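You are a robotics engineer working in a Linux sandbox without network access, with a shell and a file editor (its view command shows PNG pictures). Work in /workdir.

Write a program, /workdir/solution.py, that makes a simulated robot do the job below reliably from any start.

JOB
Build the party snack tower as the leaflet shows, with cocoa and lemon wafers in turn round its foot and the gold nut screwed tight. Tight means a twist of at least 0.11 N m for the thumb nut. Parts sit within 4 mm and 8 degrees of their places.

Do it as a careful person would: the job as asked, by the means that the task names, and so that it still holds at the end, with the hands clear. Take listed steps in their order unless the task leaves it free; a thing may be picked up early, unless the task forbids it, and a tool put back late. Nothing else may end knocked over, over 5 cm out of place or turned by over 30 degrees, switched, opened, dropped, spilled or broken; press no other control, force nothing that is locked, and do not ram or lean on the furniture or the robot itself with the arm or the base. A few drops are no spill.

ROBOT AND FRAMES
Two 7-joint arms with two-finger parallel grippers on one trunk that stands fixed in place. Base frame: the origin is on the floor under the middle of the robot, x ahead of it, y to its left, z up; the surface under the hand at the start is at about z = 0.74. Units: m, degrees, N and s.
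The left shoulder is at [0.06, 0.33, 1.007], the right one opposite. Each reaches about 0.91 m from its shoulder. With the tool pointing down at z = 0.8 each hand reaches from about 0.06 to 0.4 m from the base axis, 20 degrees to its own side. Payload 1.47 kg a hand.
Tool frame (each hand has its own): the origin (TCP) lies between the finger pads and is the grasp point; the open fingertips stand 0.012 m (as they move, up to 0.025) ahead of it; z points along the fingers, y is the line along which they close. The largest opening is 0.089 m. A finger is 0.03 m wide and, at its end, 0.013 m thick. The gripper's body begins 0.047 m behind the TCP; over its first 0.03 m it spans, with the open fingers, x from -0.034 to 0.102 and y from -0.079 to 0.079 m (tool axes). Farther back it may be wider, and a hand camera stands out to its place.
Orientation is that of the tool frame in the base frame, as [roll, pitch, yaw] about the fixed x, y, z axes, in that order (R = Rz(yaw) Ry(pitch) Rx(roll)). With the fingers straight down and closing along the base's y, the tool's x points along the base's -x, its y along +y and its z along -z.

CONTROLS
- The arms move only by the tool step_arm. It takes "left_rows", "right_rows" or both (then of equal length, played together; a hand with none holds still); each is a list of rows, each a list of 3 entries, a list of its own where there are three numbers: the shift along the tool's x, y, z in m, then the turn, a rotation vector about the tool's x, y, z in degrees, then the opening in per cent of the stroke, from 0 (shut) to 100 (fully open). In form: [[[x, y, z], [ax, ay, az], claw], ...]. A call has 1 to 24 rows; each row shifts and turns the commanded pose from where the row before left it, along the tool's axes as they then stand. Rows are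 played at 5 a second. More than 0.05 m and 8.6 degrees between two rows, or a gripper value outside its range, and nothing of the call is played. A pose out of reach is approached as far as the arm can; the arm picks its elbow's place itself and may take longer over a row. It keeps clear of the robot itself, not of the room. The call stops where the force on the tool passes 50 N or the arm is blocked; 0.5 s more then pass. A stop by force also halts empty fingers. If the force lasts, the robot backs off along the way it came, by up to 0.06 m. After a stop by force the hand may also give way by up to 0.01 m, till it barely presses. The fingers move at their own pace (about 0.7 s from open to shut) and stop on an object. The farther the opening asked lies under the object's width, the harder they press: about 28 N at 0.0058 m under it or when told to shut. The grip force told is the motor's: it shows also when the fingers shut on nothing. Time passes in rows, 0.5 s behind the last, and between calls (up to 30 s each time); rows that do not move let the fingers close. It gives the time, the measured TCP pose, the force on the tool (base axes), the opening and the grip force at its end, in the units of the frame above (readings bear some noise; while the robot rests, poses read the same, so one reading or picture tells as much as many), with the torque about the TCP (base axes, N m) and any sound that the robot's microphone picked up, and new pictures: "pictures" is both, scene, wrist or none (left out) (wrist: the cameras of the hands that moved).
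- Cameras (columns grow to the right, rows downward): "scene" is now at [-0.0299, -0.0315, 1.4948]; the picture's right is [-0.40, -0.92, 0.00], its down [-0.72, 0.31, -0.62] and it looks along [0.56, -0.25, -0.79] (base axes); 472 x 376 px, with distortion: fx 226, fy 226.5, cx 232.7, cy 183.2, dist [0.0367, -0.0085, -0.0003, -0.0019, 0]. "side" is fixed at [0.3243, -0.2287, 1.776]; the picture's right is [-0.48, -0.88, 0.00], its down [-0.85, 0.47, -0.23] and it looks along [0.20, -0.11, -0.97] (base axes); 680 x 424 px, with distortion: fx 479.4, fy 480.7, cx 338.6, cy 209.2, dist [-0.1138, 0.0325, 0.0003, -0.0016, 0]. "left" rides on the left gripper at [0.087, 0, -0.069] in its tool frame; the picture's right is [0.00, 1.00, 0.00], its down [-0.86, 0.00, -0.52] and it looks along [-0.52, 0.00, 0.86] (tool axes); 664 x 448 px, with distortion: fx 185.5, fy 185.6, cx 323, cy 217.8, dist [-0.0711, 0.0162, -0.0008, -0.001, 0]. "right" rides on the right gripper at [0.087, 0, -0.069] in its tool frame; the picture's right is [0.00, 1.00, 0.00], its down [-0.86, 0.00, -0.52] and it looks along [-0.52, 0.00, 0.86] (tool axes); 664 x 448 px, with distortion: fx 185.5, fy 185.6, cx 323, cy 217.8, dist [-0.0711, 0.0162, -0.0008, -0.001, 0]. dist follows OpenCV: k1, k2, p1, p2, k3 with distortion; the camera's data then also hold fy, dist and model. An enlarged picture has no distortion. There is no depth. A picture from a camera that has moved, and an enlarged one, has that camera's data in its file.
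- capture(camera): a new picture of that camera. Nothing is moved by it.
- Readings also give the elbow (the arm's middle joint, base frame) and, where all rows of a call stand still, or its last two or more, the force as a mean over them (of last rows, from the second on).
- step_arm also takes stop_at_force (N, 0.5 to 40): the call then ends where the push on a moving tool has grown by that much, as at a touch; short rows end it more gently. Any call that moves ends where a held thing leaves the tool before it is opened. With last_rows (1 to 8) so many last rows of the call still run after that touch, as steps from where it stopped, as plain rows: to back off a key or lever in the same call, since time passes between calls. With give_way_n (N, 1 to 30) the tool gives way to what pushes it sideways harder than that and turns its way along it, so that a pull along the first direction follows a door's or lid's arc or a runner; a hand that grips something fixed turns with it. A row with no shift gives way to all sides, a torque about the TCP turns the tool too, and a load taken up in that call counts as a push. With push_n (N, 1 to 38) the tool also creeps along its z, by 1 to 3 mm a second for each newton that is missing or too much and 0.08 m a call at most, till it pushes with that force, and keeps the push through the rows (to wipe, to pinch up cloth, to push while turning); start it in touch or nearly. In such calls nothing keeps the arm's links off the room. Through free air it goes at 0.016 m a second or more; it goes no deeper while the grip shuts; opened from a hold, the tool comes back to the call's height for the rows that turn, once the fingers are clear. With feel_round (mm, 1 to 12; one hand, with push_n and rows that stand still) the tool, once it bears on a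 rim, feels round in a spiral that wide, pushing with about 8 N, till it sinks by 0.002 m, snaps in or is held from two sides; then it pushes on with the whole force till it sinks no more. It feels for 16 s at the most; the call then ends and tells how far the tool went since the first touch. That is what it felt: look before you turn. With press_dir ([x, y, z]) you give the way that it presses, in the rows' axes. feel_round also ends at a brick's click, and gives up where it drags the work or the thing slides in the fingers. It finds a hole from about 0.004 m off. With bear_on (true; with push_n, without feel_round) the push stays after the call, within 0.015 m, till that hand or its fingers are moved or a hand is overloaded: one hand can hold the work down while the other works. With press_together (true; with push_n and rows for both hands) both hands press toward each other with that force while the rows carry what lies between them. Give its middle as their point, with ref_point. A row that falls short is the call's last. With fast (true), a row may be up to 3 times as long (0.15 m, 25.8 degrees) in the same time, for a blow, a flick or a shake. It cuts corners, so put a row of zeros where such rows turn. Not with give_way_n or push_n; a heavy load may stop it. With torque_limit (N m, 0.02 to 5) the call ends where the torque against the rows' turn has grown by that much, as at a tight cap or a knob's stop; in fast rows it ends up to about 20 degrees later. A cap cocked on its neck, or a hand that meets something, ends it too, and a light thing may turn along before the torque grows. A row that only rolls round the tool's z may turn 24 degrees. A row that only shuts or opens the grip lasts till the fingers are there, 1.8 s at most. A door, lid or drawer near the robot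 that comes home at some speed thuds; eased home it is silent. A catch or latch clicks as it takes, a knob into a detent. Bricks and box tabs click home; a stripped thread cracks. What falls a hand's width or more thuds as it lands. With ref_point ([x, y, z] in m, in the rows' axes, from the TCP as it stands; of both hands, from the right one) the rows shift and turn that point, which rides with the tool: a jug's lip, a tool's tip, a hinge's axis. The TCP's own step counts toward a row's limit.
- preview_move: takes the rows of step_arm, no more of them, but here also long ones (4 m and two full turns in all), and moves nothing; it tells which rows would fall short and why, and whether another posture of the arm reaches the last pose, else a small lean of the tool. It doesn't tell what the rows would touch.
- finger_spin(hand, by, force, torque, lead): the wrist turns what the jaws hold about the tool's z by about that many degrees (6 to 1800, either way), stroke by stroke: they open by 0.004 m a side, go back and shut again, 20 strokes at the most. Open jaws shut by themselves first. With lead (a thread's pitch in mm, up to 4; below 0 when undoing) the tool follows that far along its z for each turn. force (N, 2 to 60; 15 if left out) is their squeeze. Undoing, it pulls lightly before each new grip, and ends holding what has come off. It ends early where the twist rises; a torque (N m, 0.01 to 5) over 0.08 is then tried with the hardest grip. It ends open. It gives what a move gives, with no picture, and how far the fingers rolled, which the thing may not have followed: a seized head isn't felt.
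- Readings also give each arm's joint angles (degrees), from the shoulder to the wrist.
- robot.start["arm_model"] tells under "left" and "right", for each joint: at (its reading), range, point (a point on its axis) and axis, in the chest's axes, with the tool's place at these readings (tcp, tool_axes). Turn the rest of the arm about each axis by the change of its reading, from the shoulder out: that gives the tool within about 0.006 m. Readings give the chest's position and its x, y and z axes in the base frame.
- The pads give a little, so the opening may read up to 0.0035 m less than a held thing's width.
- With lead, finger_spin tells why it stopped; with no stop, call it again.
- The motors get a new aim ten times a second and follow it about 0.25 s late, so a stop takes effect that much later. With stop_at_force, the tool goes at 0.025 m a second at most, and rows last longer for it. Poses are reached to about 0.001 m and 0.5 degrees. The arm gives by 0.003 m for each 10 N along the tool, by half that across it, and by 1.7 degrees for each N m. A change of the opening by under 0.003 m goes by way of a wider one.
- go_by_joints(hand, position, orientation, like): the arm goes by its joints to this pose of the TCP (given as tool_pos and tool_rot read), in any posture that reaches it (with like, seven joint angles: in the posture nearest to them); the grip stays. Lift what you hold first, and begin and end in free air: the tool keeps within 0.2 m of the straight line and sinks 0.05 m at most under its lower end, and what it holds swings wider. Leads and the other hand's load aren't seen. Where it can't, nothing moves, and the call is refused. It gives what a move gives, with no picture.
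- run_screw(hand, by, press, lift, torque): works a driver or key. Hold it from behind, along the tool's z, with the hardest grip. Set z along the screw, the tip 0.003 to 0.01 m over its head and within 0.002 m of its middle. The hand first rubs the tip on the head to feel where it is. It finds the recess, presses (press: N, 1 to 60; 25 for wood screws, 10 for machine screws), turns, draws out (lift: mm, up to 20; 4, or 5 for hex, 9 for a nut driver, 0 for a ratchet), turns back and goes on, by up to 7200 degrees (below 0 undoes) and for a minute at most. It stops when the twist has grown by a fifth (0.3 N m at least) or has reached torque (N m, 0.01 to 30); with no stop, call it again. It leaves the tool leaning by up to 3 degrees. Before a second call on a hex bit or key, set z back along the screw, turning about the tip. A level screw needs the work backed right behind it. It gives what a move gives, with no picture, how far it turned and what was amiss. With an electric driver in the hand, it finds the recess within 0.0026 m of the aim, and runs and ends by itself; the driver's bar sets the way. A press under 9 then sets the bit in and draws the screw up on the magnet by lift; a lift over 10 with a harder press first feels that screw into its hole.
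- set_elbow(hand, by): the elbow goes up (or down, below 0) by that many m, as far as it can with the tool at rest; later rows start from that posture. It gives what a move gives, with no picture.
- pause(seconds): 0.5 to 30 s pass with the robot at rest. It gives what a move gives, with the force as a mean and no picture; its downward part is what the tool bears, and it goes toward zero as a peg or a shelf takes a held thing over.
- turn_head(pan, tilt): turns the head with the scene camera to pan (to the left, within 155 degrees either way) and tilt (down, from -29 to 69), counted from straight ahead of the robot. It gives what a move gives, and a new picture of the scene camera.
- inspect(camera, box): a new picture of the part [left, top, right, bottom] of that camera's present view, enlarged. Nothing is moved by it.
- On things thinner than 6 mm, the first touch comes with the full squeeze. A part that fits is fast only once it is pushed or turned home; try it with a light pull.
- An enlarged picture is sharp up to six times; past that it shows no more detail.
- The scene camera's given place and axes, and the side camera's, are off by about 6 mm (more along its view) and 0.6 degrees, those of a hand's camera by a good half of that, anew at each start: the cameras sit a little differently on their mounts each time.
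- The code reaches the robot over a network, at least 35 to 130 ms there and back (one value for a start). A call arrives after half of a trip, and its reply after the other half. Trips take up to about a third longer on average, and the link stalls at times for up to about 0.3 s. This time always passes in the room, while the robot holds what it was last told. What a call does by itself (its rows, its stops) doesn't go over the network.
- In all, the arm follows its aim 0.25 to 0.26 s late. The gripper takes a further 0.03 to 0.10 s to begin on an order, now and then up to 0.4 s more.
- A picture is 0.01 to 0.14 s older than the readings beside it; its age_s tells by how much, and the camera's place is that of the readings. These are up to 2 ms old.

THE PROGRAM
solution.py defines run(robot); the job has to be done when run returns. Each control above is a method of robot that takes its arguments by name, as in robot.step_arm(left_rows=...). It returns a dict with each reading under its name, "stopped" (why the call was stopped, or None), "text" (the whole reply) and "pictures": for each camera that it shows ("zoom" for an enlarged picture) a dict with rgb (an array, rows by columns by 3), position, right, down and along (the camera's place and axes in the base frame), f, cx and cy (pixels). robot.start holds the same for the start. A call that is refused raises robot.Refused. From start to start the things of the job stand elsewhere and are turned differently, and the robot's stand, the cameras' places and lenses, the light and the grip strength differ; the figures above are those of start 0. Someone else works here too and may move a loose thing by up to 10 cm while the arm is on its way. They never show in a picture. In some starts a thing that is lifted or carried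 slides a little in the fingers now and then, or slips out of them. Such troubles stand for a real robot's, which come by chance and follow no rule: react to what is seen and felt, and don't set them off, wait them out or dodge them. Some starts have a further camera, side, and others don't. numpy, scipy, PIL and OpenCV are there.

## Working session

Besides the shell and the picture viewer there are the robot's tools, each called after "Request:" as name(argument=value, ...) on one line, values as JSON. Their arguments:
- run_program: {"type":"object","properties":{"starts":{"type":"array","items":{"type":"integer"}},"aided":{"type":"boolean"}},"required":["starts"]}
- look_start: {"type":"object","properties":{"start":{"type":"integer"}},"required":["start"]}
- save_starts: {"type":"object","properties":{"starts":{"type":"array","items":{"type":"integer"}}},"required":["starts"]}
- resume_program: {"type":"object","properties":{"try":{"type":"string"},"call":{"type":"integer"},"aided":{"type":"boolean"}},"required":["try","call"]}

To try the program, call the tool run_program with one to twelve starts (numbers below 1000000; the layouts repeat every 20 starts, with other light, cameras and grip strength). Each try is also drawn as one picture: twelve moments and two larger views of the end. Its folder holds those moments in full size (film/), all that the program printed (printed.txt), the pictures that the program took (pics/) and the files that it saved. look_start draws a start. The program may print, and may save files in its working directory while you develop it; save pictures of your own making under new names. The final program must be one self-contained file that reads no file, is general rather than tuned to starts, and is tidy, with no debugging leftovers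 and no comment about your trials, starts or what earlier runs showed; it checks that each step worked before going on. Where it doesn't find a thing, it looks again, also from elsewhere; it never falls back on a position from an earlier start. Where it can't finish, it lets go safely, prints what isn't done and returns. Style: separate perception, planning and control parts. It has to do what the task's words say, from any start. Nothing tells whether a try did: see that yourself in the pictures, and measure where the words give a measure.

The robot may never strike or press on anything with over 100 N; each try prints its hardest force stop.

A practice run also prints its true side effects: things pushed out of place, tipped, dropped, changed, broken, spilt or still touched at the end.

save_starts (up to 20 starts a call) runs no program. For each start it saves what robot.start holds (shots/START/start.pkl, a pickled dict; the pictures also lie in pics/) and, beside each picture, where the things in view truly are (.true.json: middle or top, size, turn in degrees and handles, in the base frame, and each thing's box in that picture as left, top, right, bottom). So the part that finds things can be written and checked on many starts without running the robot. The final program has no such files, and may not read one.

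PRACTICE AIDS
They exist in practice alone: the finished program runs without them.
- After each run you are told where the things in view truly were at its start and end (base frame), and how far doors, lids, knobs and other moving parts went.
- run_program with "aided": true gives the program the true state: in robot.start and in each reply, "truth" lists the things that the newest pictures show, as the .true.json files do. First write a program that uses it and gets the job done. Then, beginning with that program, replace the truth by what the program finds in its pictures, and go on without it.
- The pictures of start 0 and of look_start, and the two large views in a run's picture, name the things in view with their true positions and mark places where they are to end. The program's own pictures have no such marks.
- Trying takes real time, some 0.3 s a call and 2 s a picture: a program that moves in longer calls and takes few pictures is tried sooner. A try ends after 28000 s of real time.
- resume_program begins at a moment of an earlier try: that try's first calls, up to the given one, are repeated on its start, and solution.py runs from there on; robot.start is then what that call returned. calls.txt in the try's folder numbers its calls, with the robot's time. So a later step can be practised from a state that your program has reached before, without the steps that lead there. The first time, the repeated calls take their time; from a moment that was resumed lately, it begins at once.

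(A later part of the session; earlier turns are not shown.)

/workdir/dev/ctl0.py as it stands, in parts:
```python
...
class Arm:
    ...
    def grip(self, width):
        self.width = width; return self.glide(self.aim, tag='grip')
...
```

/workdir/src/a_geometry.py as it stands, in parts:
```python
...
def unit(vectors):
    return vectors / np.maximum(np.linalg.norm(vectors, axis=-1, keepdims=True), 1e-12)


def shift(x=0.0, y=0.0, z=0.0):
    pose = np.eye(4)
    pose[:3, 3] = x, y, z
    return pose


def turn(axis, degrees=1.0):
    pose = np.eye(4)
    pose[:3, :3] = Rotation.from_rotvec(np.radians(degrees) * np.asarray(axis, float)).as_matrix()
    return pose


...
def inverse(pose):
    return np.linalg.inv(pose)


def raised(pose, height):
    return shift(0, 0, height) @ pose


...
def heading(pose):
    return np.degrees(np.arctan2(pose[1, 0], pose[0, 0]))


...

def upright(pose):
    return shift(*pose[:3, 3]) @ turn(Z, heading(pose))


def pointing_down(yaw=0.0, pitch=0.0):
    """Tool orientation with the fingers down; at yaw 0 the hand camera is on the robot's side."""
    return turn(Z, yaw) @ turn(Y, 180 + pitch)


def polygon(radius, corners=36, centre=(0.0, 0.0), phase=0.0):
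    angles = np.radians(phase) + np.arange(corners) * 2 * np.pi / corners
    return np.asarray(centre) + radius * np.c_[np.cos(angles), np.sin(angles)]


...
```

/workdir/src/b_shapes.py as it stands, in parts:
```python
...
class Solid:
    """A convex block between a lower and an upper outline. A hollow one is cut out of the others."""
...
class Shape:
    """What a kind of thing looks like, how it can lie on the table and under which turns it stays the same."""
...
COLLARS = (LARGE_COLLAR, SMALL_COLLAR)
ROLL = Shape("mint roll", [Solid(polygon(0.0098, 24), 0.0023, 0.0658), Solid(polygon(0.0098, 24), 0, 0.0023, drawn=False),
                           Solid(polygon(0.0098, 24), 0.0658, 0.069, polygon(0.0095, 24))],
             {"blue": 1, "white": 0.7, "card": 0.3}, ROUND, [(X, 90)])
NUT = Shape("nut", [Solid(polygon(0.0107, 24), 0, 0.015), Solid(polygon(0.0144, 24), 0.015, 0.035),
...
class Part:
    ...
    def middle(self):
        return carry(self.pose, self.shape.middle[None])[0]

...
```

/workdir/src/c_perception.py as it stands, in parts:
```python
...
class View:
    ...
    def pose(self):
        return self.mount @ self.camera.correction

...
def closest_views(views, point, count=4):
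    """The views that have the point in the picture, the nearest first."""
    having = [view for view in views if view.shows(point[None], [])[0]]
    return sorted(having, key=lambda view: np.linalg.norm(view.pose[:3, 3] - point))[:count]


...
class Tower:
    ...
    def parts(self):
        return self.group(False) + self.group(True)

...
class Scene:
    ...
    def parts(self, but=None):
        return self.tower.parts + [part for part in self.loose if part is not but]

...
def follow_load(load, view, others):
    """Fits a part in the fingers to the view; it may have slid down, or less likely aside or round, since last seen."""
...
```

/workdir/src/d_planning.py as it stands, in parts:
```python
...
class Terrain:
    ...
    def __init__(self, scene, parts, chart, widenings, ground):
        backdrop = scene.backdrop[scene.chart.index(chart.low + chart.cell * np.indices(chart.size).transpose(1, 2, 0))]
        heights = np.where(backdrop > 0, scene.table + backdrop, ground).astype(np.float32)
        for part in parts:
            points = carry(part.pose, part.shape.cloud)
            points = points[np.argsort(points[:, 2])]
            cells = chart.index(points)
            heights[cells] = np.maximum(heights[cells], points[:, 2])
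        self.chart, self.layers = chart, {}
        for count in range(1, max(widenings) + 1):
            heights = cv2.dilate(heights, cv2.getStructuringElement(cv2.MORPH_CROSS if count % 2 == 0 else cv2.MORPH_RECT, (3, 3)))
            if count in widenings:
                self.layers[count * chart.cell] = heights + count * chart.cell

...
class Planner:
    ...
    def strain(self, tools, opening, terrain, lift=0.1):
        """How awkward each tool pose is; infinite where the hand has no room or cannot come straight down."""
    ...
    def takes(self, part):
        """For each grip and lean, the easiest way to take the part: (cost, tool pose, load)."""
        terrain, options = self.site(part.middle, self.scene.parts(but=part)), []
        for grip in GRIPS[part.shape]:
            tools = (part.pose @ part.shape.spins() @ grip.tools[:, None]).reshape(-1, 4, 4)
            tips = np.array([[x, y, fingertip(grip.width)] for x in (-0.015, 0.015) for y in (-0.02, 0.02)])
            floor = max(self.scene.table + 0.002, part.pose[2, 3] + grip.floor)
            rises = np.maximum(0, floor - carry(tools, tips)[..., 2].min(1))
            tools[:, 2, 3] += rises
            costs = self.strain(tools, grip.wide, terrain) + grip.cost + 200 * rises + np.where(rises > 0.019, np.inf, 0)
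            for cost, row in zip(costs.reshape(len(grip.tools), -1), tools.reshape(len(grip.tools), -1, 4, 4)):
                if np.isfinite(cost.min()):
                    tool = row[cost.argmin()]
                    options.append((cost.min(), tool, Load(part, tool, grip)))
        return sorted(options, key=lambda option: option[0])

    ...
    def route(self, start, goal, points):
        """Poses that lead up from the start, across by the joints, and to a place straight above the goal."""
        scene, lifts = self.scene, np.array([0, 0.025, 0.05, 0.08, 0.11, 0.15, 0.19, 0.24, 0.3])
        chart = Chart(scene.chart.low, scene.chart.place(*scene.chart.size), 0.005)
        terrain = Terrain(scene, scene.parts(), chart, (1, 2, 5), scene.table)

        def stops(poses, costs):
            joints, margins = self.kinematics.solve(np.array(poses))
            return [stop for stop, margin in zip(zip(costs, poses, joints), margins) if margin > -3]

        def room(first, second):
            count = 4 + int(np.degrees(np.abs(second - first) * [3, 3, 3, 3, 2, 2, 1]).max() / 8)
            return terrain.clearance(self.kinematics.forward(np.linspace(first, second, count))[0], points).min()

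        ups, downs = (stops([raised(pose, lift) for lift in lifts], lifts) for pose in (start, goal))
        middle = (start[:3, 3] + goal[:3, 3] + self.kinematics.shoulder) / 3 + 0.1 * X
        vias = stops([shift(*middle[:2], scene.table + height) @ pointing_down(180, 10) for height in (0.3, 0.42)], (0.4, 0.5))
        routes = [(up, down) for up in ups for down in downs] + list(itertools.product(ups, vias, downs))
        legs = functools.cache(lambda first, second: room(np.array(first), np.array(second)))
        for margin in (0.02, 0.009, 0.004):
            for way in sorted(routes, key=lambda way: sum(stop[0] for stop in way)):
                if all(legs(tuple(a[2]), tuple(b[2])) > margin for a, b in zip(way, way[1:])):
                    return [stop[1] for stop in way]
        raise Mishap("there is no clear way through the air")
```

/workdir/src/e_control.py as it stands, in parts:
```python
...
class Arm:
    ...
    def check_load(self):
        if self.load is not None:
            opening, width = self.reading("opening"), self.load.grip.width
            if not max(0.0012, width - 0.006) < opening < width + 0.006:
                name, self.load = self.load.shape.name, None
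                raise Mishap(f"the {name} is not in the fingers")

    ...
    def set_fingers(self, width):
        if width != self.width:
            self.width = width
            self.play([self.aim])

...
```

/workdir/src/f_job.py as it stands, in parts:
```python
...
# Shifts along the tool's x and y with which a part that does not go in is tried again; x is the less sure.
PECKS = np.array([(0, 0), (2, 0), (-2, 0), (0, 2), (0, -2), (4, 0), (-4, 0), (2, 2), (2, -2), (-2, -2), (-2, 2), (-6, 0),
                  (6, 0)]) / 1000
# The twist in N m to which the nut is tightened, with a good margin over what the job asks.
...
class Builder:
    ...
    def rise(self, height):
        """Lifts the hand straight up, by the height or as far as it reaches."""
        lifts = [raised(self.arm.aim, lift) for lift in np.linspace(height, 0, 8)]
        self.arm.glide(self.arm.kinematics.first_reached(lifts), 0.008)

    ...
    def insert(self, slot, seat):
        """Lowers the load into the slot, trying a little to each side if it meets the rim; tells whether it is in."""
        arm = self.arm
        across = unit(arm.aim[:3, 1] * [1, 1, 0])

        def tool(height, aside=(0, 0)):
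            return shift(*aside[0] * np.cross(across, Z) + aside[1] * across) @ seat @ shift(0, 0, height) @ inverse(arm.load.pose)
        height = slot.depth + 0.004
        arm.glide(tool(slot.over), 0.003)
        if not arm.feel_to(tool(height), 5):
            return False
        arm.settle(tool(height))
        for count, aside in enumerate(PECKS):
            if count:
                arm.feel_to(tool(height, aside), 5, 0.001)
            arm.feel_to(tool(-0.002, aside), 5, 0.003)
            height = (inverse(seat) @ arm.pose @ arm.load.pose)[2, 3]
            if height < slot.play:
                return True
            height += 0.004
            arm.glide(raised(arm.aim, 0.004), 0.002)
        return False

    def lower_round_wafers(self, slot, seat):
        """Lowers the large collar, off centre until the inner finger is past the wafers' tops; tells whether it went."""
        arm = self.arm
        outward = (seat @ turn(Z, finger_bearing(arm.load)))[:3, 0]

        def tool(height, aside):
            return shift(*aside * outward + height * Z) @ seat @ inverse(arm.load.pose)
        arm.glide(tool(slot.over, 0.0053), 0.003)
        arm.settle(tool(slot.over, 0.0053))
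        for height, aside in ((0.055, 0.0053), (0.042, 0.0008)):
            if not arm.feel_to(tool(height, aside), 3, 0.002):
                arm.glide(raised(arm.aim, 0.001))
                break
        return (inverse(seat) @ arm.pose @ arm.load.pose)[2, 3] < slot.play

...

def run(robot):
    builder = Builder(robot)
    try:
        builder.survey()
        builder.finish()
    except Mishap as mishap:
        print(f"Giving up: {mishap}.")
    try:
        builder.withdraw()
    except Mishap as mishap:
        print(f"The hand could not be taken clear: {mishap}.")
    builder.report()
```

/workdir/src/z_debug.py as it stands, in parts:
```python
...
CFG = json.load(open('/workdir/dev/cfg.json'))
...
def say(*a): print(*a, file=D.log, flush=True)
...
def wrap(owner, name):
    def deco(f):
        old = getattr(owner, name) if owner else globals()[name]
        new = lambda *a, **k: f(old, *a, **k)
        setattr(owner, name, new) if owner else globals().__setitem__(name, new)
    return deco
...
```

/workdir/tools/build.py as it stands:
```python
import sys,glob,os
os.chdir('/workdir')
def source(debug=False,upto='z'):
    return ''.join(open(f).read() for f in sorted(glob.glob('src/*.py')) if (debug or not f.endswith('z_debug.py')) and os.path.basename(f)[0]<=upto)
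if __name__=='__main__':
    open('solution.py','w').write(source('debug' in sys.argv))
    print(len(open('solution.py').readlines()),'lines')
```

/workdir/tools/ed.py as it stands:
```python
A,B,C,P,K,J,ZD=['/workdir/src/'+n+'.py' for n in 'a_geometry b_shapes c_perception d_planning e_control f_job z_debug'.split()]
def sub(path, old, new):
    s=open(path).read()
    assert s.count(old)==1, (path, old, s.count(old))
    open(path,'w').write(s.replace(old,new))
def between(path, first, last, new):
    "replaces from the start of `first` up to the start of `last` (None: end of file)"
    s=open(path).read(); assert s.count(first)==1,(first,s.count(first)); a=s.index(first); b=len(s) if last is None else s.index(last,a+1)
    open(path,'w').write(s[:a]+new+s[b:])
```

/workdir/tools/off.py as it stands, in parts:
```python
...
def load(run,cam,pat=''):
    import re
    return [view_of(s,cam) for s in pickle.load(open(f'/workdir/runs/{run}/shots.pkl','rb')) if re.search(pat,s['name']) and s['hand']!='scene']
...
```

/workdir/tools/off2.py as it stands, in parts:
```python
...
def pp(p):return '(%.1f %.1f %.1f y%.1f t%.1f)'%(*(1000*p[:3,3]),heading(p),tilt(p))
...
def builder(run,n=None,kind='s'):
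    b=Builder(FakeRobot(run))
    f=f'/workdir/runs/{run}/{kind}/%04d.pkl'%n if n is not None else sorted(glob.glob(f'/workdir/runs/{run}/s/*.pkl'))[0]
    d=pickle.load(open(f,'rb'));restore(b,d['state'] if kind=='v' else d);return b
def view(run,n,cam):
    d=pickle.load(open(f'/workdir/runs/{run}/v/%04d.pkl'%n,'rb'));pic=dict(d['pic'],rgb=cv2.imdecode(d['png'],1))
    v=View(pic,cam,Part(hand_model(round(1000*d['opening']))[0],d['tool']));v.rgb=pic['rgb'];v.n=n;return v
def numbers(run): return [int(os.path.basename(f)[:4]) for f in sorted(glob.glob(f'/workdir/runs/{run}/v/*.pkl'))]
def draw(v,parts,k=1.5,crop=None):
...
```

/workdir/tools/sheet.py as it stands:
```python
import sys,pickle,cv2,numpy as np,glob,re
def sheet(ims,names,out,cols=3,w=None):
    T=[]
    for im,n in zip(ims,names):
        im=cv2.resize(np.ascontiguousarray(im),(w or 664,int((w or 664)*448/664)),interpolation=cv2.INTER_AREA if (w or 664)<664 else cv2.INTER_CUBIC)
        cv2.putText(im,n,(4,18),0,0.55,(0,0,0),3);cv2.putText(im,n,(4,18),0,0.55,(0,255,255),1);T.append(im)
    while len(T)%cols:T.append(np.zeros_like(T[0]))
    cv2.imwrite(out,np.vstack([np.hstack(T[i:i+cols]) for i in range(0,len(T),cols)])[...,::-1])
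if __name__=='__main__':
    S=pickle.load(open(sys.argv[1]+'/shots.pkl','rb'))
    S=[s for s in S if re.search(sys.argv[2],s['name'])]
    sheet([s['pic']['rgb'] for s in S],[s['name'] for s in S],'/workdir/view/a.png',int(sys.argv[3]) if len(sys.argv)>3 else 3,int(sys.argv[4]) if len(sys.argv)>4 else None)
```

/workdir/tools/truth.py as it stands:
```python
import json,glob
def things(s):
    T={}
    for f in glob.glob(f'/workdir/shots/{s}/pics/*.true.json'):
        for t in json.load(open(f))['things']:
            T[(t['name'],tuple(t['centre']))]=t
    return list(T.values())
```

```bash
cd /workdir/tools; grep -n 'upright(' ../src/*.py | head; python3 - <<'E'
from ed import *
sub(B,'''ROLL = Shape("mint roll", [Solid(polygon(0.0098, 24), 0.0023, 0.0658), Solid(polygon(0.0098, 24), 0, 0.0023, drawn=False),
                           Solid''','''ROLL = Shape("mint roll", [Solid(polygon(0.0098, 24), 0.0023, 0.0658),
                           Solid(polygon(0.0098, 24), 0, 0.0023, drawn=False),
                           Solid''')
sub(P,'''            heights = cv2.dilate(heights, cv2.getStructuringElement(cv2.MORPH_CROSS if count % 2 == 0 else cv2.MORPH_RECT, (3, 3)))
''','''            pattern = cv2.MORPH_RECT if count % 2 else cv2.MORPH_CROSS
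            heights = cv2.dilate(heights, cv2.getStructuringElement(pattern, (3, 3)))
''')
sub(P,'''            costs = self.strain(tools, grip.wide, terrain) + grip.cost + 200 * rises + np.where(rises > 0.019, np.inf, 0)
''','''            costs = self.strain(tools, grip.wide, terrain) + grip.cost + np.where(rises > 0.019, np.inf, 200 * rises)
''')
sub(P,'''        vias = stops([shift(*middle[:2], scene.table + height) @ pointing_down(180, 10) for height in (0.3, 0.42)], (0.4, 0.5))
''','''        via = shift(*middle[:2], scene.table + 0.3) @ pointing_down(180, 10)
        vias = stops([via, raised(via, 0.12)], (0.4, 0.5))
''')
sub(J,'''PECKS = np.array([(0, 0), (2, 0), (-2, 0), (0, 2), (0, -2), (4, 0), (-4, 0), (2, 2), (2, -2), (-2, -2), (-2, 2), (-6, 0),
                  (6, 0)]) / 1000''','''PECKS = np.array([(0, 0), (2, 0), (-2, 0), (0, 2), (0, -2), (4, 0), (-4, 0), (2, 2), (2, -2), (-2, -2), (-2, 2),
                  (-6, 0), (6, 0)]) / 1000''')
sub(J,'''        across = unit(arm.aim[:3, 1] * [1, 1, 0])

        def tool(height, aside=(0, 0)):
            return shift(*aside[0] * np.cross(across, Z) + aside[1] * across) @ seat @ shift(0, 0, height) @ inverse(arm.load.pose)
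''','''        across = unit(arm.aim[:3, 1] * [1, 1, 0])
        level_axes = np.c_[np.cross(across, Z), across]

        def tool(height, aside=(0, 0)):
            return shift(*level_axes @ aside) @ seat @ shift(0, 0, height) @ inverse(arm.load.pose)
''')
sub(J,'''"""Lowers the large collar, off centre until the inner finger is past the wafers' tops; tells whether it went."""''',
'''"""Lowers the large collar, off centre till the inner finger is past the wafers' tops; tells if it went."""''')
sub(A,'''def upright(pose):
    return shift(*pose[:3, 3]) @ turn(Z, heading(pose))


''','')
sub(ZD,'''def run(robot):
''','''@wrap(Builder, 'travel')
def _(old, self, goal):
    arm = self.arm; todo = CFG.get('drop', {})
    if arm.load is not None and arm.load.shape.name in todo:
        h = todo.pop(arm.load.shape.name); say('DROPTEST', arm.load.shape.name, h)
        self.rise(h)
        L, arm.load = arm.load, None
        arm.set_fingers(L.grip.wide + 0.01); arm.set_fingers(0); arm.load = L; arm.check_load()
    return old(self, goal)
def run(robot):
''')
E
cd ..; awk 'length>120{print FILENAME": "FNR": "length}' src/[a-f]*.py; echo '{"drop": {"post": 0.09, "lemon wafer": 0.09, "large collar": 0.09, "upper tier": 0.09, "nut": 0.09, "small collar": 0.09, "star": 0.09}}' > dev/cfg.json; python3 tools/build.py debug
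```

```text
../src/a_geometry.py:92:def upright(pose):
1829 lines
```

Request:
run_program(starts=[21,22,23,24])

```text
start 21: the program ran to its end; ended at 1817 s after 931 calls; force stops 0; side effects: none; picture: runs/023_start21/film.png
truly, at the start (base frame, m): tower base middle [0.374, -0.204, 0.757], turned -89.0 degrees; six-sided post middle [0.59, -0.435, 0.831], turned -90.0 degrees; cocoa wafer middle [0.377, -0.472, 0.786], turned -156.0 degrees; lemon wafer middle [0.454, -0.519, 0.786], turned -26.0 degrees; cocoa wafer middle [0.334, -0.348, 0.786], turned 123.0 degrees; lemon wafer middle [0.452, -0.347, 0.786], turned 113.0 degrees; cocoa wafer middle [0.34, -0.577, 0.786], turned -33.0 degrees; lemon wafer middle [0.502, -0.425, 0.786], turned 124.0 degrees; upper tier middle [0.583, -0.243, 0.753], turned -90.0 degrees; mint roll middle [0.354, -0.402, 0.775], turned 174.0 degrees; mint roll middle [0.3, -0.418, 0.775], turned -144.0 degrees; mint roll middle [0.541, -0.489, 0.775], turned 68.0 degrees; mint roll middle [0.401, -0.406, 0.775], turned -67.0 degrees; mint roll middle [0.567, -0.636, 0.775], turned 9.0 degrees; mint roll middle [0.497, -0.369, 0.775], turned 66.0 degrees; large gold collar middle [0.359, 0.01, 0.757], turned 64.0 degrees
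truly, at the end (base frame, m): tower base middle [0.372, -0.203, 0.757], turned -89.0 degrees; six-sided post middle [0.372, -0.203, 0.838], turned -29.0 degrees; cocoa wafer middle [0.401, -0.249, 0.798], turned -149.0 degrees; lemon wafer middle [0.344, -0.156, 0.798], turned -149.0 degrees; cocoa wafer middle [0.318, -0.204, 0.798], turned -90.0 degrees; lemon wafer middle [0.427, -0.201, 0.798], turned -89.0 degrees; cocoa wafer middle [0.398, -0.156, 0.798], turned -29.0 degrees; lemon wafer middle [0.346, -0.25, 0.798], turned 151.0 degrees; upper tier middle [0.372, -0.203, 0.9], turned -32.0 degrees; mint roll middle [0.352, -0.166, 0.927], turned -116.0 degrees; mint roll middle [0.414, -0.204, 0.927], turned -176.0 degrees; mint roll middle [0.395, -0.167, 0.927], turned -68.0 degrees; mint roll middle [0.331, -0.202, 0.927], turned 113.0 degrees; mint roll middle [0.35, -0.238, 0.927], turned -134.0 degrees; mint roll middle [0.393, -0.239, 0.927], turned -27.0 degrees; large gold collar middle [0.373, -0.203, 0.769], turned 89.0 degrees
Mishap: the post is not in the fingers.
Mishap: the lemon wafer is not in the fingers.
Mishap: the cocoa wafer is not in the fingers.
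Mishap: the large collar is not in the fingers.
Mishap: the upper tier is not in the fingers.
Mishap: the upper tier is not in the fingers.
Mishap: the hand was held back on its way up.
Mishap: the upper tier does not go in.
Mishap: the nut is not in the fingers.
Mishap: the small collar is not in the fingers.
Mishap: the star is not in the fingers.
Mishap: the star is not in the fingers.
Mishap: the star is not in the fingers.
Mishap: no star is to be found.
Mishap: no star is to be found.
Mishap: no star is to be found.
Giving up the step with the star does not come off
Not done: 1 x star not in place.

start 22: the program ran to its end; ended at 516 s after 204 calls; force stops 0; side effects: none; picture: runs/023_start22/film.png
truly, at the start (base frame, m): tower base middle [0.445, -0.145, 0.757], turned -90.0 degrees; six-sided post middle [0.64, -0.385, 0.831], turned -90.0 degrees; cocoa wafer middle [0.323, -0.062, 0.786], turned -83.0 degrees; lemon wafer middle [0.589, -0.093, 0.786], turned 141.0 degrees; cocoa wafer middle [0.533, -0.547, 0.786], turned -62.0 degrees; lemon wafer middle [0.376, -0.547, 0.786], turned 78.0 degrees; cocoa wafer middle [0.537, -0.484, 0.786], turned -92.0 degrees; lemon wafer middle [0.462, -0.529, 0.786], turned 119.0 degrees; upper tier middle [0.538, -0.315, 0.753], turned -87.0 degrees; mint roll middle [0.383, -0.264, 0.775], turned -4.0 degrees; mint roll middle [0.669, -0.178, 0.775], turned -52.0 degrees; mint roll middle [0.421, -0.325, 0.775], turned 163.0 degrees; mint roll middle [0.403, -0.432, 0.775], turned -34.0 degrees; mint roll middle [0.601, -0.444, 0.775], turned -20.0 degrees; mint roll middle [0.406, -0.384, 0.775], turned 39.0 degrees; large gold collar middle [0.411, 0.071, 0.757], turned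 -90.0 degrees
truly, at the end (base frame, m): tower base middle [0.445, -0.145, 0.757], turned -90.0 degrees; six-sided post middle [0.698, -0.481, 0.752], turned 174.0 degrees; cocoa wafer middle [0.323, -0.062, 0.786], turned -83.0 degrees; lemon wafer middle [0.589, -0.093, 0.786], turned 141.0 degrees; cocoa wafer middle [0.533, -0.547, 0.786], turned -62.0 degrees; lemon wafer middle [0.376, -0.547, 0.786], turned 78.0 degrees; cocoa wafer middle [0.537, -0.484, 0.786], turned -92.0 degrees; lemon wafer middle [0.462, -0.529, 0.786], turned 119.0 degrees; upper tier middle [0.538, -0.315, 0.753], turned -87.0 degrees; mint roll middle [0.383, -0.264, 0.775], turned -4.0 degrees; mint roll middle [0.669, -0.178, 0.775], turned -52.0 degrees; mint roll middle [0.421, -0.325, 0.775], turned 163.0 degrees; mint roll middle [0.403, -0.432, 0.775], turned -34.0 degrees; mint roll middle [0.601, -0.444, 0.775], turned -20.0 degrees; mint roll middle [0.406, -0.384, 0.775], turned 39.0 degrees; large gold collar middle [0.411, 0.071, 0.757], turned -90.0 degrees
Mishap: the post is not in the fingers.
Mishap: no post is to be found.
Mishap: no post is to be found.
Mishap: no post is to be found.
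Giving up the step with the post does not come off
Not done: 1 x post not in place, 3 x cocoa wafer not in place, 3 x lemon wafer not in place, 1 x large collar not in place, 1 x upper tier not in place, 1 x nut not in place, 6 x mint roll not in place, 1 x small collar not in place, 1 x star not in place, nut not tight.

start 23: the program ran to its end; ended at 427 s after 201 calls; force stops 0; side effects: none; picture: runs/023_start23/film.png
truly, at the start (base frame, m): tower base middle [0.367, -0.209, 0.757], turned 4.0 degrees; six-sided post middle [0.59, -0.385, 0.831], turned -90.0 degrees; cocoa wafer middle [0.367, -0.558, 0.786], turned 149.0 degrees; lemon wafer middle [0.545, -0.117, 0.786], turned 40.0 degrees; cocoa wafer middle [0.482, -0.409, 0.786], turned 55.0 degrees; lemon wafer middle [0.717, -0.451, 0.786], turned 1.0 degrees; cocoa wafer middle [0.295, -0.529, 0.786], turned -69.0 degrees; lemon wafer middle [0.415, -0.4, 0.786], turned -65.0 degrees; upper tier middle [0.585, -0.255, 0.753], turned -90.0 degrees; mint roll middle [0.545, -0.052, 0.775], turned 129.0 degrees; mint roll middle [0.663, -0.434, 0.775], turned 42.0 degrees; mint roll middle [0.432, -0.334, 0.775], turned -168.0 degrees; mint roll middle [0.445, -0.489, 0.775], turned -55.0 degrees; mint roll middle [0.299, -0.394, 0.775], turned -123.0 degrees; mint roll middle [0.343, -0.346, 0.775], turned 45.0 degrees; large gold collar middle [0.366, 0.05, 0.757], turned -84.0 degrees
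truly, at the end (base frame, m): tower base middle [0.367, -0.209, 0.757], turned 4.0 degrees; six-sided post middle [0.571, -0.38, 0.851], turned -72.0 degrees; cocoa wafer middle [0.367, -0.558, 0.786], turned 149.0 degrees; lemon wafer middle [0.545, -0.117, 0.786], turned 40.0 degrees; cocoa wafer middle [0.482, -0.409, 0.786], turned 55.0 degrees; lemon wafer middle [0.717, -0.451, 0.786], turned 1.0 degrees; cocoa wafer middle [0.295, -0.529, 0.786], turned -69.0 degrees; lemon wafer middle [0.415, -0.4, 0.786], turned -65.0 degrees; upper tier middle [0.585, -0.255, 0.753], turned -90.0 degrees; mint roll middle [0.545, -0.052, 0.775], turned 129.0 degrees; mint roll middle [0.663, -0.434, 0.775], turned 42.0 degrees; mint roll middle [0.432, -0.334, 0.775], turned -168.0 degrees; mint roll middle [0.445, -0.489, 0.775], turned -55.0 degrees; mint roll middle [0.299, -0.394, 0.775], turned -123.0 degrees; mint roll middle [0.343, -0.346, 0.775], turned 45.0 degrees; large gold collar middle [0.366, 0.05, 0.757], turned -84.0 degrees
Mishap: the post is not in the fingers.
Mishap: the hand met something on its way to the post.
Mishap: things have been moved.
Mishap: the hand met something on its way to the post.
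Mishap: the hand met something on its way to the post.
Mishap: the hand met something on its way to the post.
Mishap: the hand met something on its way to the post.
Mishap: the hand met something on its way to the post.
Mishap: the hand met something on its way to the post.
Mishap: the hand met something on its way to the post.
Giving up the step with the post does not come off
Not done: 1 x post not in place, 3 x cocoa wafer not in place, 3 x lemon wafer not in place, 1 x large collar not in place, 1 x upper tier not in place, 1 x nut not in place, 6 x mint roll not in place, 1 x small collar not in place, 1 x star not in place, nut not tight.

start 24: the program ran to its end; ended at 315 s after 138 calls; force stops 0; side effects: none; picture: runs/023_start24/film.png
truly, at the start (base frame, m): tower base middle [0.395, -0.195, 0.757], turned -90.0 degrees; six-sided post middle [0.59, -0.435, 0.831], turned -90.0 degrees; cocoa wafer middle [0.543, -0.463, 0.786], turned 48.0 degrees; lemon wafer middle [0.373, -0.528, 0.786], turned 152.0 degrees; cocoa wafer middle [0.402, -0.614, 0.786], turned 37.0 degrees; lemon wafer middle [0.362, -0.428, 0.786], turned -100.0 degrees; cocoa wafer middle [0.682, -0.521, 0.786], turned 21.0 degrees; lemon wafer middle [0.424, -0.392, 0.786], turned 161.0 degrees; upper tier middle [0.57, -0.295, 0.753], turned -87.0 degrees; mint roll middle [0.441, -0.546, 0.775], turned 86.0 degrees; mint roll middle [0.287, -0.189, 0.775], turned 92.0 degrees; mint roll middle [0.376, -0.341, 0.775], turned 147.0 degrees; mint roll middle [0.522, -0.586, 0.775], turned 76.0 degrees; mint roll middle [0.411, -0.455, 0.775], turned -82.0 degrees; mint roll middle [0.467, -0.337, 0.775], turned 113.0 degrees; large gold collar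 middle [0.386, 0.024, 0.757], turned -92.0 degrees
truly, at the end (base frame, m): tower base middle [0.395, -0.195, 0.757], turned -90.0 degrees; six-sided post middle [0.651, -0.371, 0.752], turned 177.0 degrees; cocoa wafer middle [0.543, -0.463, 0.786], turned 48.0 degrees; lemon wafer middle [0.373, -0.528, 0.786], turned 152.0 degrees; cocoa wafer middle [0.402, -0.614, 0.786], turned 37.0 degrees; lemon wafer middle [0.362, -0.428, 0.786], turned -100.0 degrees; cocoa wafer middle [0.682, -0.521, 0.786], turned 21.0 degrees; lemon wafer middle [0.424, -0.392, 0.786], turned 161.0 degrees; upper tier middle [0.569, -0.295, 0.753], turned -87.0 degrees; mint roll middle [0.441, -0.546, 0.775], turned 86.0 degrees; mint roll middle [0.287, -0.189, 0.775], turned 92.0 degrees; mint roll middle [0.376, -0.341, 0.775], turned 147.0 degrees; mint roll middle [0.522, -0.586, 0.775], turned 76.0 degrees; mint roll middle [0.411, -0.455, 0.775], turned -82.0 degrees; mint roll middle [0.467, -0.337, 0.775], turned 113.0 degrees; large gold collar middle [0.386, 0.024, 0.757], turned -92.0 degrees
Mishap: the post is not in the fingers.
Mishap: there is no way to take the post.
Mishap: there is no way to take the post.
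Mishap: there is no way to take the post.
Mishap: there is no way to take the post.
Mishap: there is no way to take the post.
Mishap: there is no way to take the post.
Mishap: there is no way to take the post.
Mishap: there is no way to take the post.
Mishap: there is no way to take the post.
Giving up the step with the post does not come off
Not done: 1 x post not in place, 3 x cocoa wafer not in place, 3 x lemon wafer not in place, 1 x large collar not in place, 1 x upper tier not in place, 1 x nut not in place, 6 x mint roll not in place, 1 x small collar not in place, 1 x star not in place, nut not tight.
```

```bash
cd /workdir; cat > tools/cl.sh <<'E'
#!/bin/bash
# cl.sh RUN FROM TO [N]: log between two patterns without routine lines
awk -v a="$2" -v b="$3" '$0~a{p=1} p{print} p&&$0~b{exit}' /workdir/runs/$1/log.txt | grep -vE '^  (#[0-9]+ t[0-9]+ (pause|go_by|step_[0-9]+) .* w[0-9.]+ $|look)|^STATE' | sed -E 's/ e\[[^]]*\]//; s/ r\[[^]]*\]//; s/ Tz[-0-9.]*//; s/; the commanded pose.*//; s/\(right hand\)//; s/ wafer//; s/mint //' | cut -c1-150 | head -${4:-60}
E
chmod +x tools/cl.sh; tools/cl.sh 023_start21 'PICK upper' 'INSERT upper tier True' 70 | grep -vE 'STOP stopped in row.*touch|STOP $'; echo; tools/cl.sh 023_start21 'PICK star' 'GIVEUP' 40;  grep -B4 'cocoa wafer is not' runs/023_start21/log.txt | cut -c1-170
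```

```text
PICK upper tier (583.7 -243.2 738.5 y30.3 t0.0) tool (583.7 -243.2 781.9 y-89.7 t180.0) w 0.032 True 0.2s
   check upp:61(0.8) min:--(0.0) nut:74(1.1)
DROPTEST upper tier 0.09
MISHAP #342 the upper tier is not in the fingers
   tower 53 (372.6 -203.0 737.9 y-28.6 t0.0) moved [0.5 0.9 0.2] lean [0.3 -2.2 -0.8]
   check sma:67(1.2) min:77(0.4) min:71(0.1) min:77(0.1) min:69(0.1) min:80(0.3) min:77(0.3) nut:71(0.4) hol:75(0.3) sta:80(0.3)
   fits upper tier 58 13 12 9 8 (582.8 -243.5 737.7 y31.3 t0.0)
STOCK missing []
PICK upper tier (582.8 -243.5 737.7 y31.3 t0.0) tool (582.8 -243.5 781.0 y-88.7 t180.0) w 0.032 True 0.2s
   check min:--(0.0) nut:75(0.5) upp:61(0.2)
MISHAP #356 the upper tier is not in the fingers
  #357 t637 step_3 z0.7899 F[1.0, -0.2, 0.3] w0.0000 STOP stopped in row 3 : the held thing left the tool
MISHAP #357 the hand was held back on its way up
   tower 52 (372.5 -203.2 738.0 y-28.5 t0.0) moved [-0.1 -0.2 0.3] lean [-0.1 -1.3 -1.8]
   check sma:69(0.2) min:77(0.2) min:71(0.1) min:77(0.3) min:68(0.2) min:80(0.3) min:77(0.2) nut:72(0.6) hol:79(0.1) sta:80(0.3)
   fits upper tier 59 13 11 10 8 (537.8 -264.1 737.7 y31.3 t0.0)
STOCK missing []
PICK upper tier (537.8 -264.1 737.7 y31.3 t0.0) tool (537.8 -264.1 781.0 y-148.7 t180.0) w 0.032 True 0.1s
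   check min:--(0.0) min:64(0.5) nut:76(0.7) upp:57(0.3)
   load 33 moved [0.0 0.0 0.0] [0.0 0.0 0.0]
   tower 58 (372.2 -203.3 737.5 y-28.7 t0.0) moved [-0.3 -0.1 -0.2] lean [-0.1 -0.1 -1.3]
   load 36 moved [0.0 0.0 0.0] [0.0 0.0 0.0]
   tower 57 (372.1 -203.4 737.3 y-28.8 t0.0) moved [-0.1 -0.1 -0.4] lean [-0.1 -0.1 -0.8]
SEAT (372.2 -203.1 885.0 y-29.6 t0.1) tool (373.1 -203.5 930.2 y150.4 t179.9)
INSERT upper tier False calls 41 [5.5 0.1 28.2]
MISHAP #421 the upper tier does not go in
   load 37 moved [0.0 0.0 0.0] [0.0 0.0 0.0]
   tower 57 (372.3 -202.8 738.1 y-28.6 t0.0) moved [0.2 0.6 0.4] lean [-0.1 0.1 -1.1]
   load 42 moved [0.3 -0.2 0.7] [0.0 -0.6 0.1]
   tower 50 (372.2 -202.9 738.0 y-28.6 t0.0) moved [-0.1 -0.1 0.3] lean [-0.1 0.1 -1.3]
SEAT (372.6 -202.8 885.8 y90.2 t0.2) tool (372.5 -201.8 931.7 y-90.0 t179.5)
INSERT upper tier True calls 4 [-0.6 0.4 -1.1]

PICK star (590.2 -500.8 743.0 y-88.8 t0.0) tool (590.2 -500.8 822.9 y91.2 t180.0) w 0.008 True 0.3s
   check hol:55(0.5) sta:71(0.8)
DROPTEST star 0.09
MISHAP #728 the star is not in the fingers
   tower 57 (372.5 -203.6 737.5 y-28.5 t0.0) moved [0.2 -0.5 -0.1] lean [0.3 0.4 -3.5]
   check hol:71(0.3)
   fits star 0 0 0 0 0 0 0 0 0 (591.9 -507.8 743.0 y74.8 t0.0)
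   fits star 70 21 (619.9 -533.8 741.5 y-73.9 t90.0)
STOCK missing []
PICK star (619.9 -533.8 741.5 y-73.9 t90.0) tool (541.1 -556.5 766.8 y16.1 t135.0) w 0.0453 True 0.3s
   check hol:56(1.3) sta:76(1.3)
  #744 t1436 go_by z1.2645 r F[-0.8, -0.5, 2.1] w0.0000 STOP heard: thud | stopped : the held thing left the tool
MISHAP #744 the star is not in the fingers
   tower 48 (371.6 -202.1 737.1 y-28.6 t0.0) moved [-0.9 1.5 -0.5] lean [0.2 0.3 -3.1]
   fits star 0 0 0 (366.2 -209.0 930.9 y-29.9 t6.9)
EXAM star not seen
   tower 49 (372.1 -202.4 737.0 y-29.2 t0.0) moved [0.5 -0.2 -0.7] lean [0.1 0.3 -2.8]
   check hol:47(0.7)
   fits star 0 0 0 0 0 0 0 0 0 (597.8 -424.5 743.0 y98.4 t0.0)
   fits star 79 64 58 56 53 (248.9 -559.8 741.5 y118.8 t90.0)
STOCK missing []
PICK star (248.9 -559.8 741.5 y118.8 t90.0) tool (317.4 -522.2 767.4 y-151.2 t150.0) w 0.0453 True 0.2s
   check sta:76(1.5)
   load 78 moved [0.4 0.1 0.2] [-0.0 0.0 0.0]
   tower 44 (372.6 -204.3 737.9 y-28.8 t0.0) moved [0.5 -2.0 0.2] lean [0.0 0.3 -2.8]
MISHAP #775 the star is not in the fingers
  #776 t1501 go_by z1.0431 r F[0.3, -0.1, 0.0] w0.0000 STOP stopped : the held thing left the tool
   tower 53 (371.7 -202.7 737.3 y-28.8 t0.0) moved [-0.9 1.6 -0.4] lean [0.0 0.2 -2.9]
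   fits star 0 0 0 (370.0 -206.4 948.1 y-33.1 t2.4)
EXAM star not seen
   tower 48 (372.4 -202.7 737.3 y-28.9 t0.0) moved [0.8 0.0 -0.4] lean [0.0 0.2 -2.9]
   check hol:61(0.4)
   fits star 0 0 0 0 0 0 0 0 0 (582.2 -426.3 743.0 y92.8 t0.0)
   fits star  
STOCK missing ['star']
   tower 52 (372.5 -202.9 737.2 y-28.9 t0.0) moved [0.1 -0.2 -0.5] lean [-0.0 0.1 -2.9]
   check hol:68(0.0)
   fits star 0 0 0 0 0 0 0 0 0 (581.9 -427.3 743.0 y93.6 t0.0)
   fits star  
STOCK missing ['star']
  #245 t443 step_1 z0.8327 e[0.5 -0.6 0.2] r[0.0 0.3 -0.1] F[-0.6, -0.4, 0.4] Tz0.00 w0.0402 
STATE 245 t443
  #246 t446 step_10 z0.9423 e[-0.9 -1.2 -0.2] r[-0.0 0.2 0.0] F[-0.6, 0.5, -0.8] Tz0.04 w0.0402 
  #247 t448 go_by z1.0249 e[36.3 -19.9 -22.5] r F[-1.5, -0.2, 0.7] Tz-0.01 w0.0000 STOP heard: thud | stopped (right hand): the held thing left the tool; the commanded po
MISHAP #247 the cocoa wafer is not in the fingers
```

```bash
cd /workdir; export OMP_NUM_THREADS=1; cat > tools/t31.py <<'E'
from off2 import *
# t31.py RUN:x,y,z:FROM:COUNT ... : crops of the views nearest to a point
ims=[];names=[]
for arg in sys.argv[1:]:
    run,p,first,count=arg.split(':');p=np.array(eval(p));ns=[n for n in numbers(run) if n>=int(first)][:16]
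    b=builder(run,ns[0],'v');vs=[view(run,n,b.arm.camera) for n in ns]
    for v in closest_views(vs,p,int(count)):
        ims.append(draw(v,[],k=2,crop=(p,120)));names.append(f'{run[-7:]} {v.n}')
sheet(ims,names,'/workdir/view/a.png',3,480)
E
for s in 22 23 24; do grep -m1 MISHAP runs/023_start$s/log.txt; done; python3 tools/t31.py 023_start22:0.698,-0.481,0.752:60:3 023_start23:0.571,-0.38,0.82:60:3 023_start24:0.651,-0.371,0.752:60:3; tools/cl.sh 023_start22 'DROPTEST' 'MISHAP.*no post' 30;  tools/cl.sh 023_start23 'DROPTEST' 'MISHAP.*moved' 14; tools/cl.sh 023_start24 'DROPTEST' 'MISHAP.*no way' 10
```

```text
MISHAP #56 the post is not in the fingers
MISHAP #56 the post is not in the fingers
MISHAP #80 the post is not in the fingers
DROPTEST post 0.09
MISHAP #56 the post is not in the fingers
   tower 67 (445.0 -145.2 737.7 y30.0 t0.0) moved [-0.2 -0.0 -0.2] lean [0.0 0.0 0.0]
   check upp:61(0.4) lar:82(1.1) sma:--(0.0) lem:71(0.8) lem:85(0.4) lem:82(0.1) coc:81(0.4) coc:76(0.7) coc:74(0.3) min:84(0.1) min:76(0.1) min:65(0.
   fits post 27 27 25 (639.9 -388.1 743.0 y-93.1 t0.0)
   fits post 31 26 25 23 18 (326.5 -748.3 749.9 y0.1 t90.0)
STOCK missing ['post']
   tower 66 (445.0 -145.4 737.9 y30.0 t0.0) moved [-0.0 -0.1 0.0] lean [0.0 0.0 0.0]
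   check upp:61(0.1) lar:82(0.1) sma:73(1.0) lem:80(0.4) lem:85(0.0) lem:79(0.3) coc:78(0.0) coc:76(0.0) coc:71(0.1) min:82(0.1) min:76(0.0) min:65(0.
   fits post 23 20 19 (640.0 -388.1 743.0 y-93.7 t0.0)
   fits post 31 25 24 20 8 (326.5 -748.3 749.9 y0.1 t90.0)
STOCK missing ['post']
   tower 61 (445.3 -145.2 738.1 y30.1 t0.0) moved [0.3 0.1 0.2] lean [0.0 0.0 0.0]
   check upp:61(0.2) lar:69(0.8) sma:70(0.7) lem:79(0.3) lem:79(0.2) lem:78(0.1) coc:76(0.1) coc:71(0.5) coc:73(0.0) min:75(0.1) min:72(0.1) min:69(0.
   fits post 22 22 19 (640.0 -387.9 743.0 y-95.0 t0.0)
   fits post 26 25 24 21 20 (328.3 249.1 749.9 y-1.3 t90.0)
STOCK missing ['post']
   tower 58 (445.2 -145.2 737.8 y30.1 t0.0) moved [-0.1 -0.0 -0.0] lean [0.0 0.0 0.0]
   check upp:60(0.1) lar:68(0.1) sma:72(0.1) lem:81(0.0) lem:75(0.4) lem:80(0.3) coc:75(0.3) coc:74(0.4) coc:81(0.1) min:70(0.3) min:72(0.3) min:72(0.
   fits post 16 15 15 (644.3 -386.6 743.0 y-98.1 t0.0)
   fits post 22 16 15 14 12 (326.8 254.9 749.9 y-0.0 t90.0)
STOCK missing ['post']
   tower 58 (445.3 -145.2 738.1 y30.1 t0.0) moved [0.2 0.0 0.2] lean [0.0 0.0 0.0]
   check upp:61(0.3) lar:71(0.3) sma:75(0.4) lem:80(0.2) lem:77(0.1) lem:77(0.1) coc:74(0.3) coc:75(0.2) coc:74(0.2) min:73(0.2) min:73(0.1) min:70(0.
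   fits post 19 19 18 (644.1 -388.0 743.0 y-48.3 t0.0)
   fits post 34 29 27 27 25 (908.4 -823.2 749.9 y-0.1 t90.0)
STOCK missing ['post']
MISHAP #105 no post is to be found
DROPTEST post 0.09
MISHAP #56 the post is not in the fingers
   tower 64 (366.9 -209.2 739.1 y3.6 t0.0) moved [-0.3 -0.0 -0.2] lean [0.0 0.0 0.0]
   check upp:59(0.2) lar:77(0.4) sma:71(0.3) lem:85(0.1) lem:83(0.4) lem:68(0.5) coc:--(0.0) coc:79(0.2) coc:80(0.5) min:76(0.4) min:77(0.4) min:73(0.
   fits post 30 29 29 (596.6 -387.7 744.0 y-96.3 t0.0)
   fits post 29 25 24 23 22 (298.6 299.9 751.3 y2.2 t90.0)
STOCK missing ['post']
   tower 60 (366.9 -209.2 739.4 y3.5 t0.0) moved [0.1 0.0 0.1] lean [0.0 0.0 0.0]
   check upp:59(0.0) lar:74(0.6) sma:74(0.5) lem:79(0.1) lem:82(0.0) lem:76(0.1) coc:73(0.1) coc:77(0.1) coc:78(0.4) min:77(0.3) min:77(0.1) min:74(0.
   fits post 30 29 26 (590.6 -385.2 744.0 y-64.0 t0.0)
   fits post 25 24 23 23 21 (278.0 -210.9 751.3 y-0.1 t90.0)
STOCK missing ['post']
   tower 60 (366.9 -209.3 739.4 y3.5 t0.0) moved [0.0 -0.1 0.1] lean [0.0 0.0 0.0]
   check upp:59(0.1) lar:70(0.1) sma:75(0.1) lem:82(0.1) lem:79(0.2) lem:78(0.1) coc:78(0.2) coc:77(0.0) coc:73(0.1) min:77(0.0) min:77(0.1) min:74(0.
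DROPTEST post 0.09
MISHAP #80 the post is not in the fingers
   tower 58 (395.2 -194.4 739.3 y30.1 t0.0) moved [0.1 -0.0 -0.3] lean [0.0 0.0 0.0]
   check upp:53(0.5) lar:67(0.7) sma:59(1.2) lem:75(0.7) lem:79(0.5) lem:65(0.3) coc:62(0.2) coc:69(0.4) coc:56(0.5) min:73(0.2) min:65(0.2) min:74(0.
   fits post 28 27 25 (591.3 -435.8 744.2 y-53.2 t0.0)
   fits post 48 30 24 22 21 (655.4 -299.6 751.7 y-2.9 t90.0)
STOCK missing []
MISHAP #87 there is no way to take the post
```

View /workdir/view/a.png

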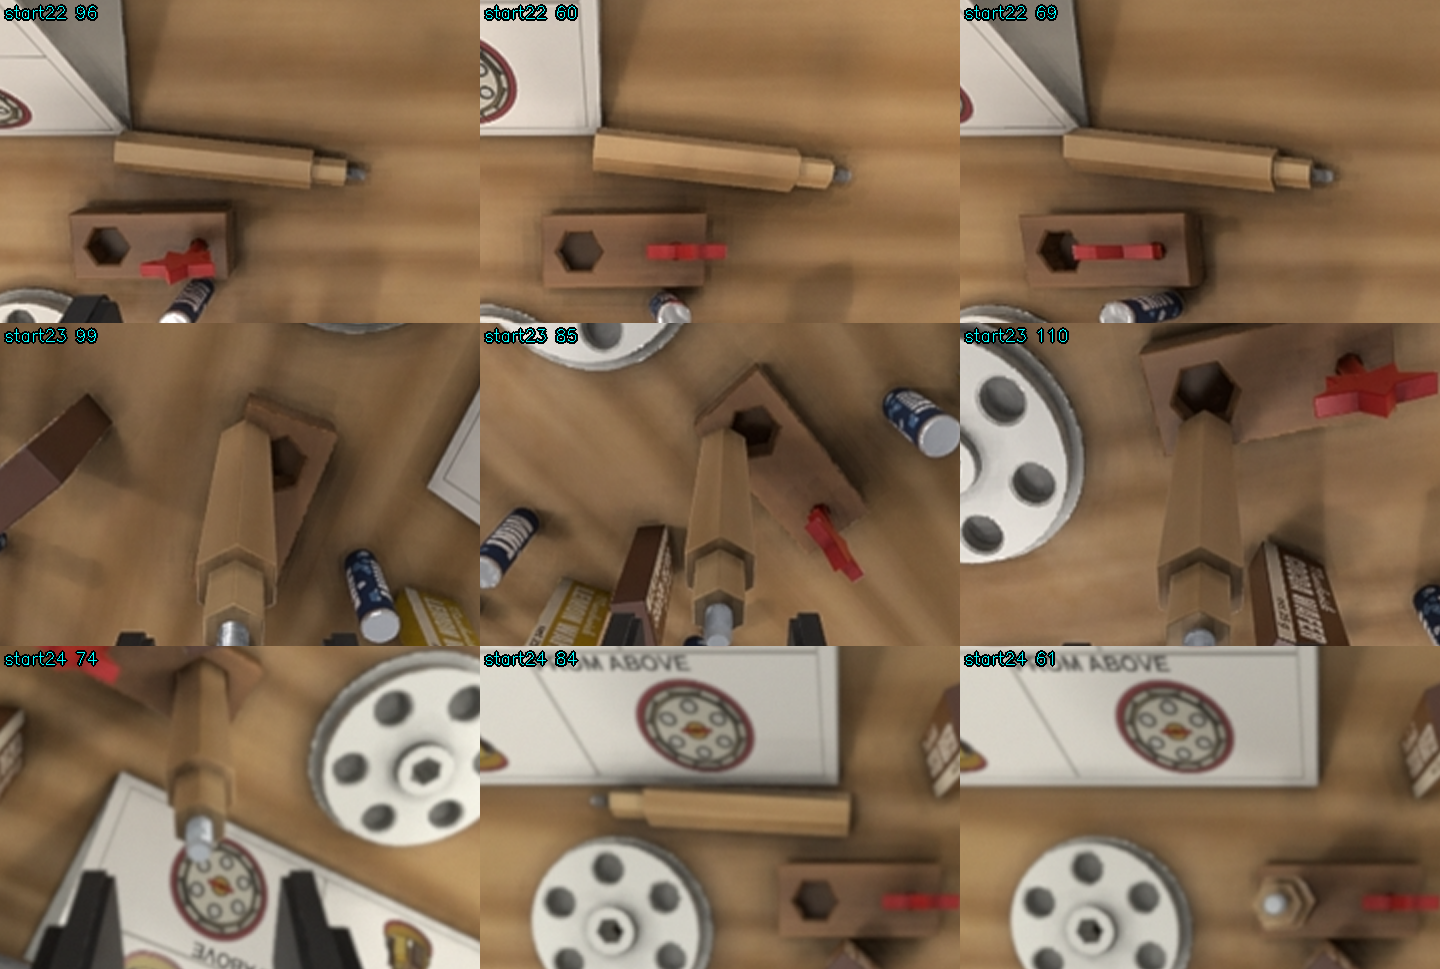

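```bash
cd /workdir; export OMP_NUM_THREADS=1; cat > tools/t30.py <<'E'
from off2 import *
run='023_start21'
ns=[n for n in numbers(run) if 366<n<432];print(ns)
ims=[]
for n in ns:
    b=builder(run,n,'v');v=view(run,n,b.arm.camera);L=b.arm.load
    if L is None: ims.append(draw(v,b.scene.parts()));continue
    s=follow_load(L,v,b.scene.parts());ims.append(draw(v,b.scene.tower.parts));print(n,s,pp(L.pose))
sheet(ims[-4:],[str(n) for n in ns[-4:]],'/workdir/view/a.png',2,800)
E
python3 tools/t30.py;  awk '/PICK upper tier .537/{p=1} p' runs/023_start21/log.txt | grep -E 'step' | sed -n '1,14p' | cut -c1-110
```

```text
[368, 376, 380, 425, 429]
376 0.339675991299447 (1.0 0.0 45.2 y-180.0 t180.0)
380 0.36170102443325247 (1.0 0.0 45.2 y-180.0 t180.0)
425 0.3757238237030932 (1.0 0.0 45.2 y-180.0 t180.0)
429 0.42596817045214974 (1.4 -0.2 45.9 y179.9 t179.4)
  #366 t651 step_1 z0.8724 e[-0.4 -0.2 -0.3] r[0.1 0.1 0.2] F[-0.3, 0.3, -0.3] Tz-0.01 w0.0447 
  #369 t655 step_1 z0.8737 e[-0.0 -0.2 1.0] r[-0.2 -0.3 -0.2] F[-0.7, -0.3, -0.3] Tz0.01 w0.0447 
  #370 t659 step_19 z0.7818 e[0.5 0.7 0.8] r[-0.2 -0.2 -0.2] F[-0.4, -0.5, 1.8] Tz-0.02 w0.0444 
  #371 t660 step_1 z0.7829 e[0.5 1.2 1.9] r[-0.1 -0.3 -0.2] F[0.2, 0.6, 3.6] Tz0.06 w0.0319 
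  #372 t662 step_5 z0.8325 e[0.5 0.5 1.5] r[-0.1 -0.3 -0.2] F[1.0, -0.5, -0.2] Tz0.01 w0.0319 
  #374 t673 step_17 z0.9997 e[-0.0 -0.2 0.7] r[0.1 -0.2 -0.1] F[-0.7, 0.7, -0.4] Tz0.01 w0.0317 
  #378 t678 step_5 z0.9827 e[-0.5 -0.1 0.2] r[0.1 0.1 0.2] F[-0.4, -0.1, -0.6] Tz0.02 w0.0317 
  #381 t682 step_1 z0.9822 e[0.8 0.8 -0.0] r[-0.0 0.1 0.0] F[0.6, -0.6, -0.1] Tz-0.05 w0.0317 
  #382 t684 step_6 z0.9569 e[0.3 0.6 -0.3] r[0.1 0.1 0.1] F[-0.4, -0.1, -0.1] Tz0.01 w0.0317 
  #384 t686 step_10 z0.9536 e[0.7 0.8 25.4] r[-0.0 -0.0 0.1] F[-0.4, -0.5, -0.9] Tz-0.05 w0.0317 STOP 
  #385 t687 step_3 z0.9571 e[-0.4 0.0 -0.5] r[-0.1 -0.0 -0.5] F[-0.4, 0.7, -1.0] Tz0.00 w0.0317 
  #386 t688 step_2 z0.9579 e[-0.6 -0.1 0.3] r[-0.1 -0.0 -0.4] F[0.3, 0.6, 0.8] Tz-0.01 w0.0317 
  #387 t690 step_10 z0.9543 e[0.0 0.4 26.1] r[-0.1 -0.0 -0.4] F[0.7, 0.5, 0.2] Tz0.05 w0.0317 STOP 
  #388 t691 step_3 z0.9591 e[-0.1 -0.3 0.8] r[0.0 0.0 0.0] F[0.0, -0.2, -1.1] Tz-0.01 w0.0317 
```

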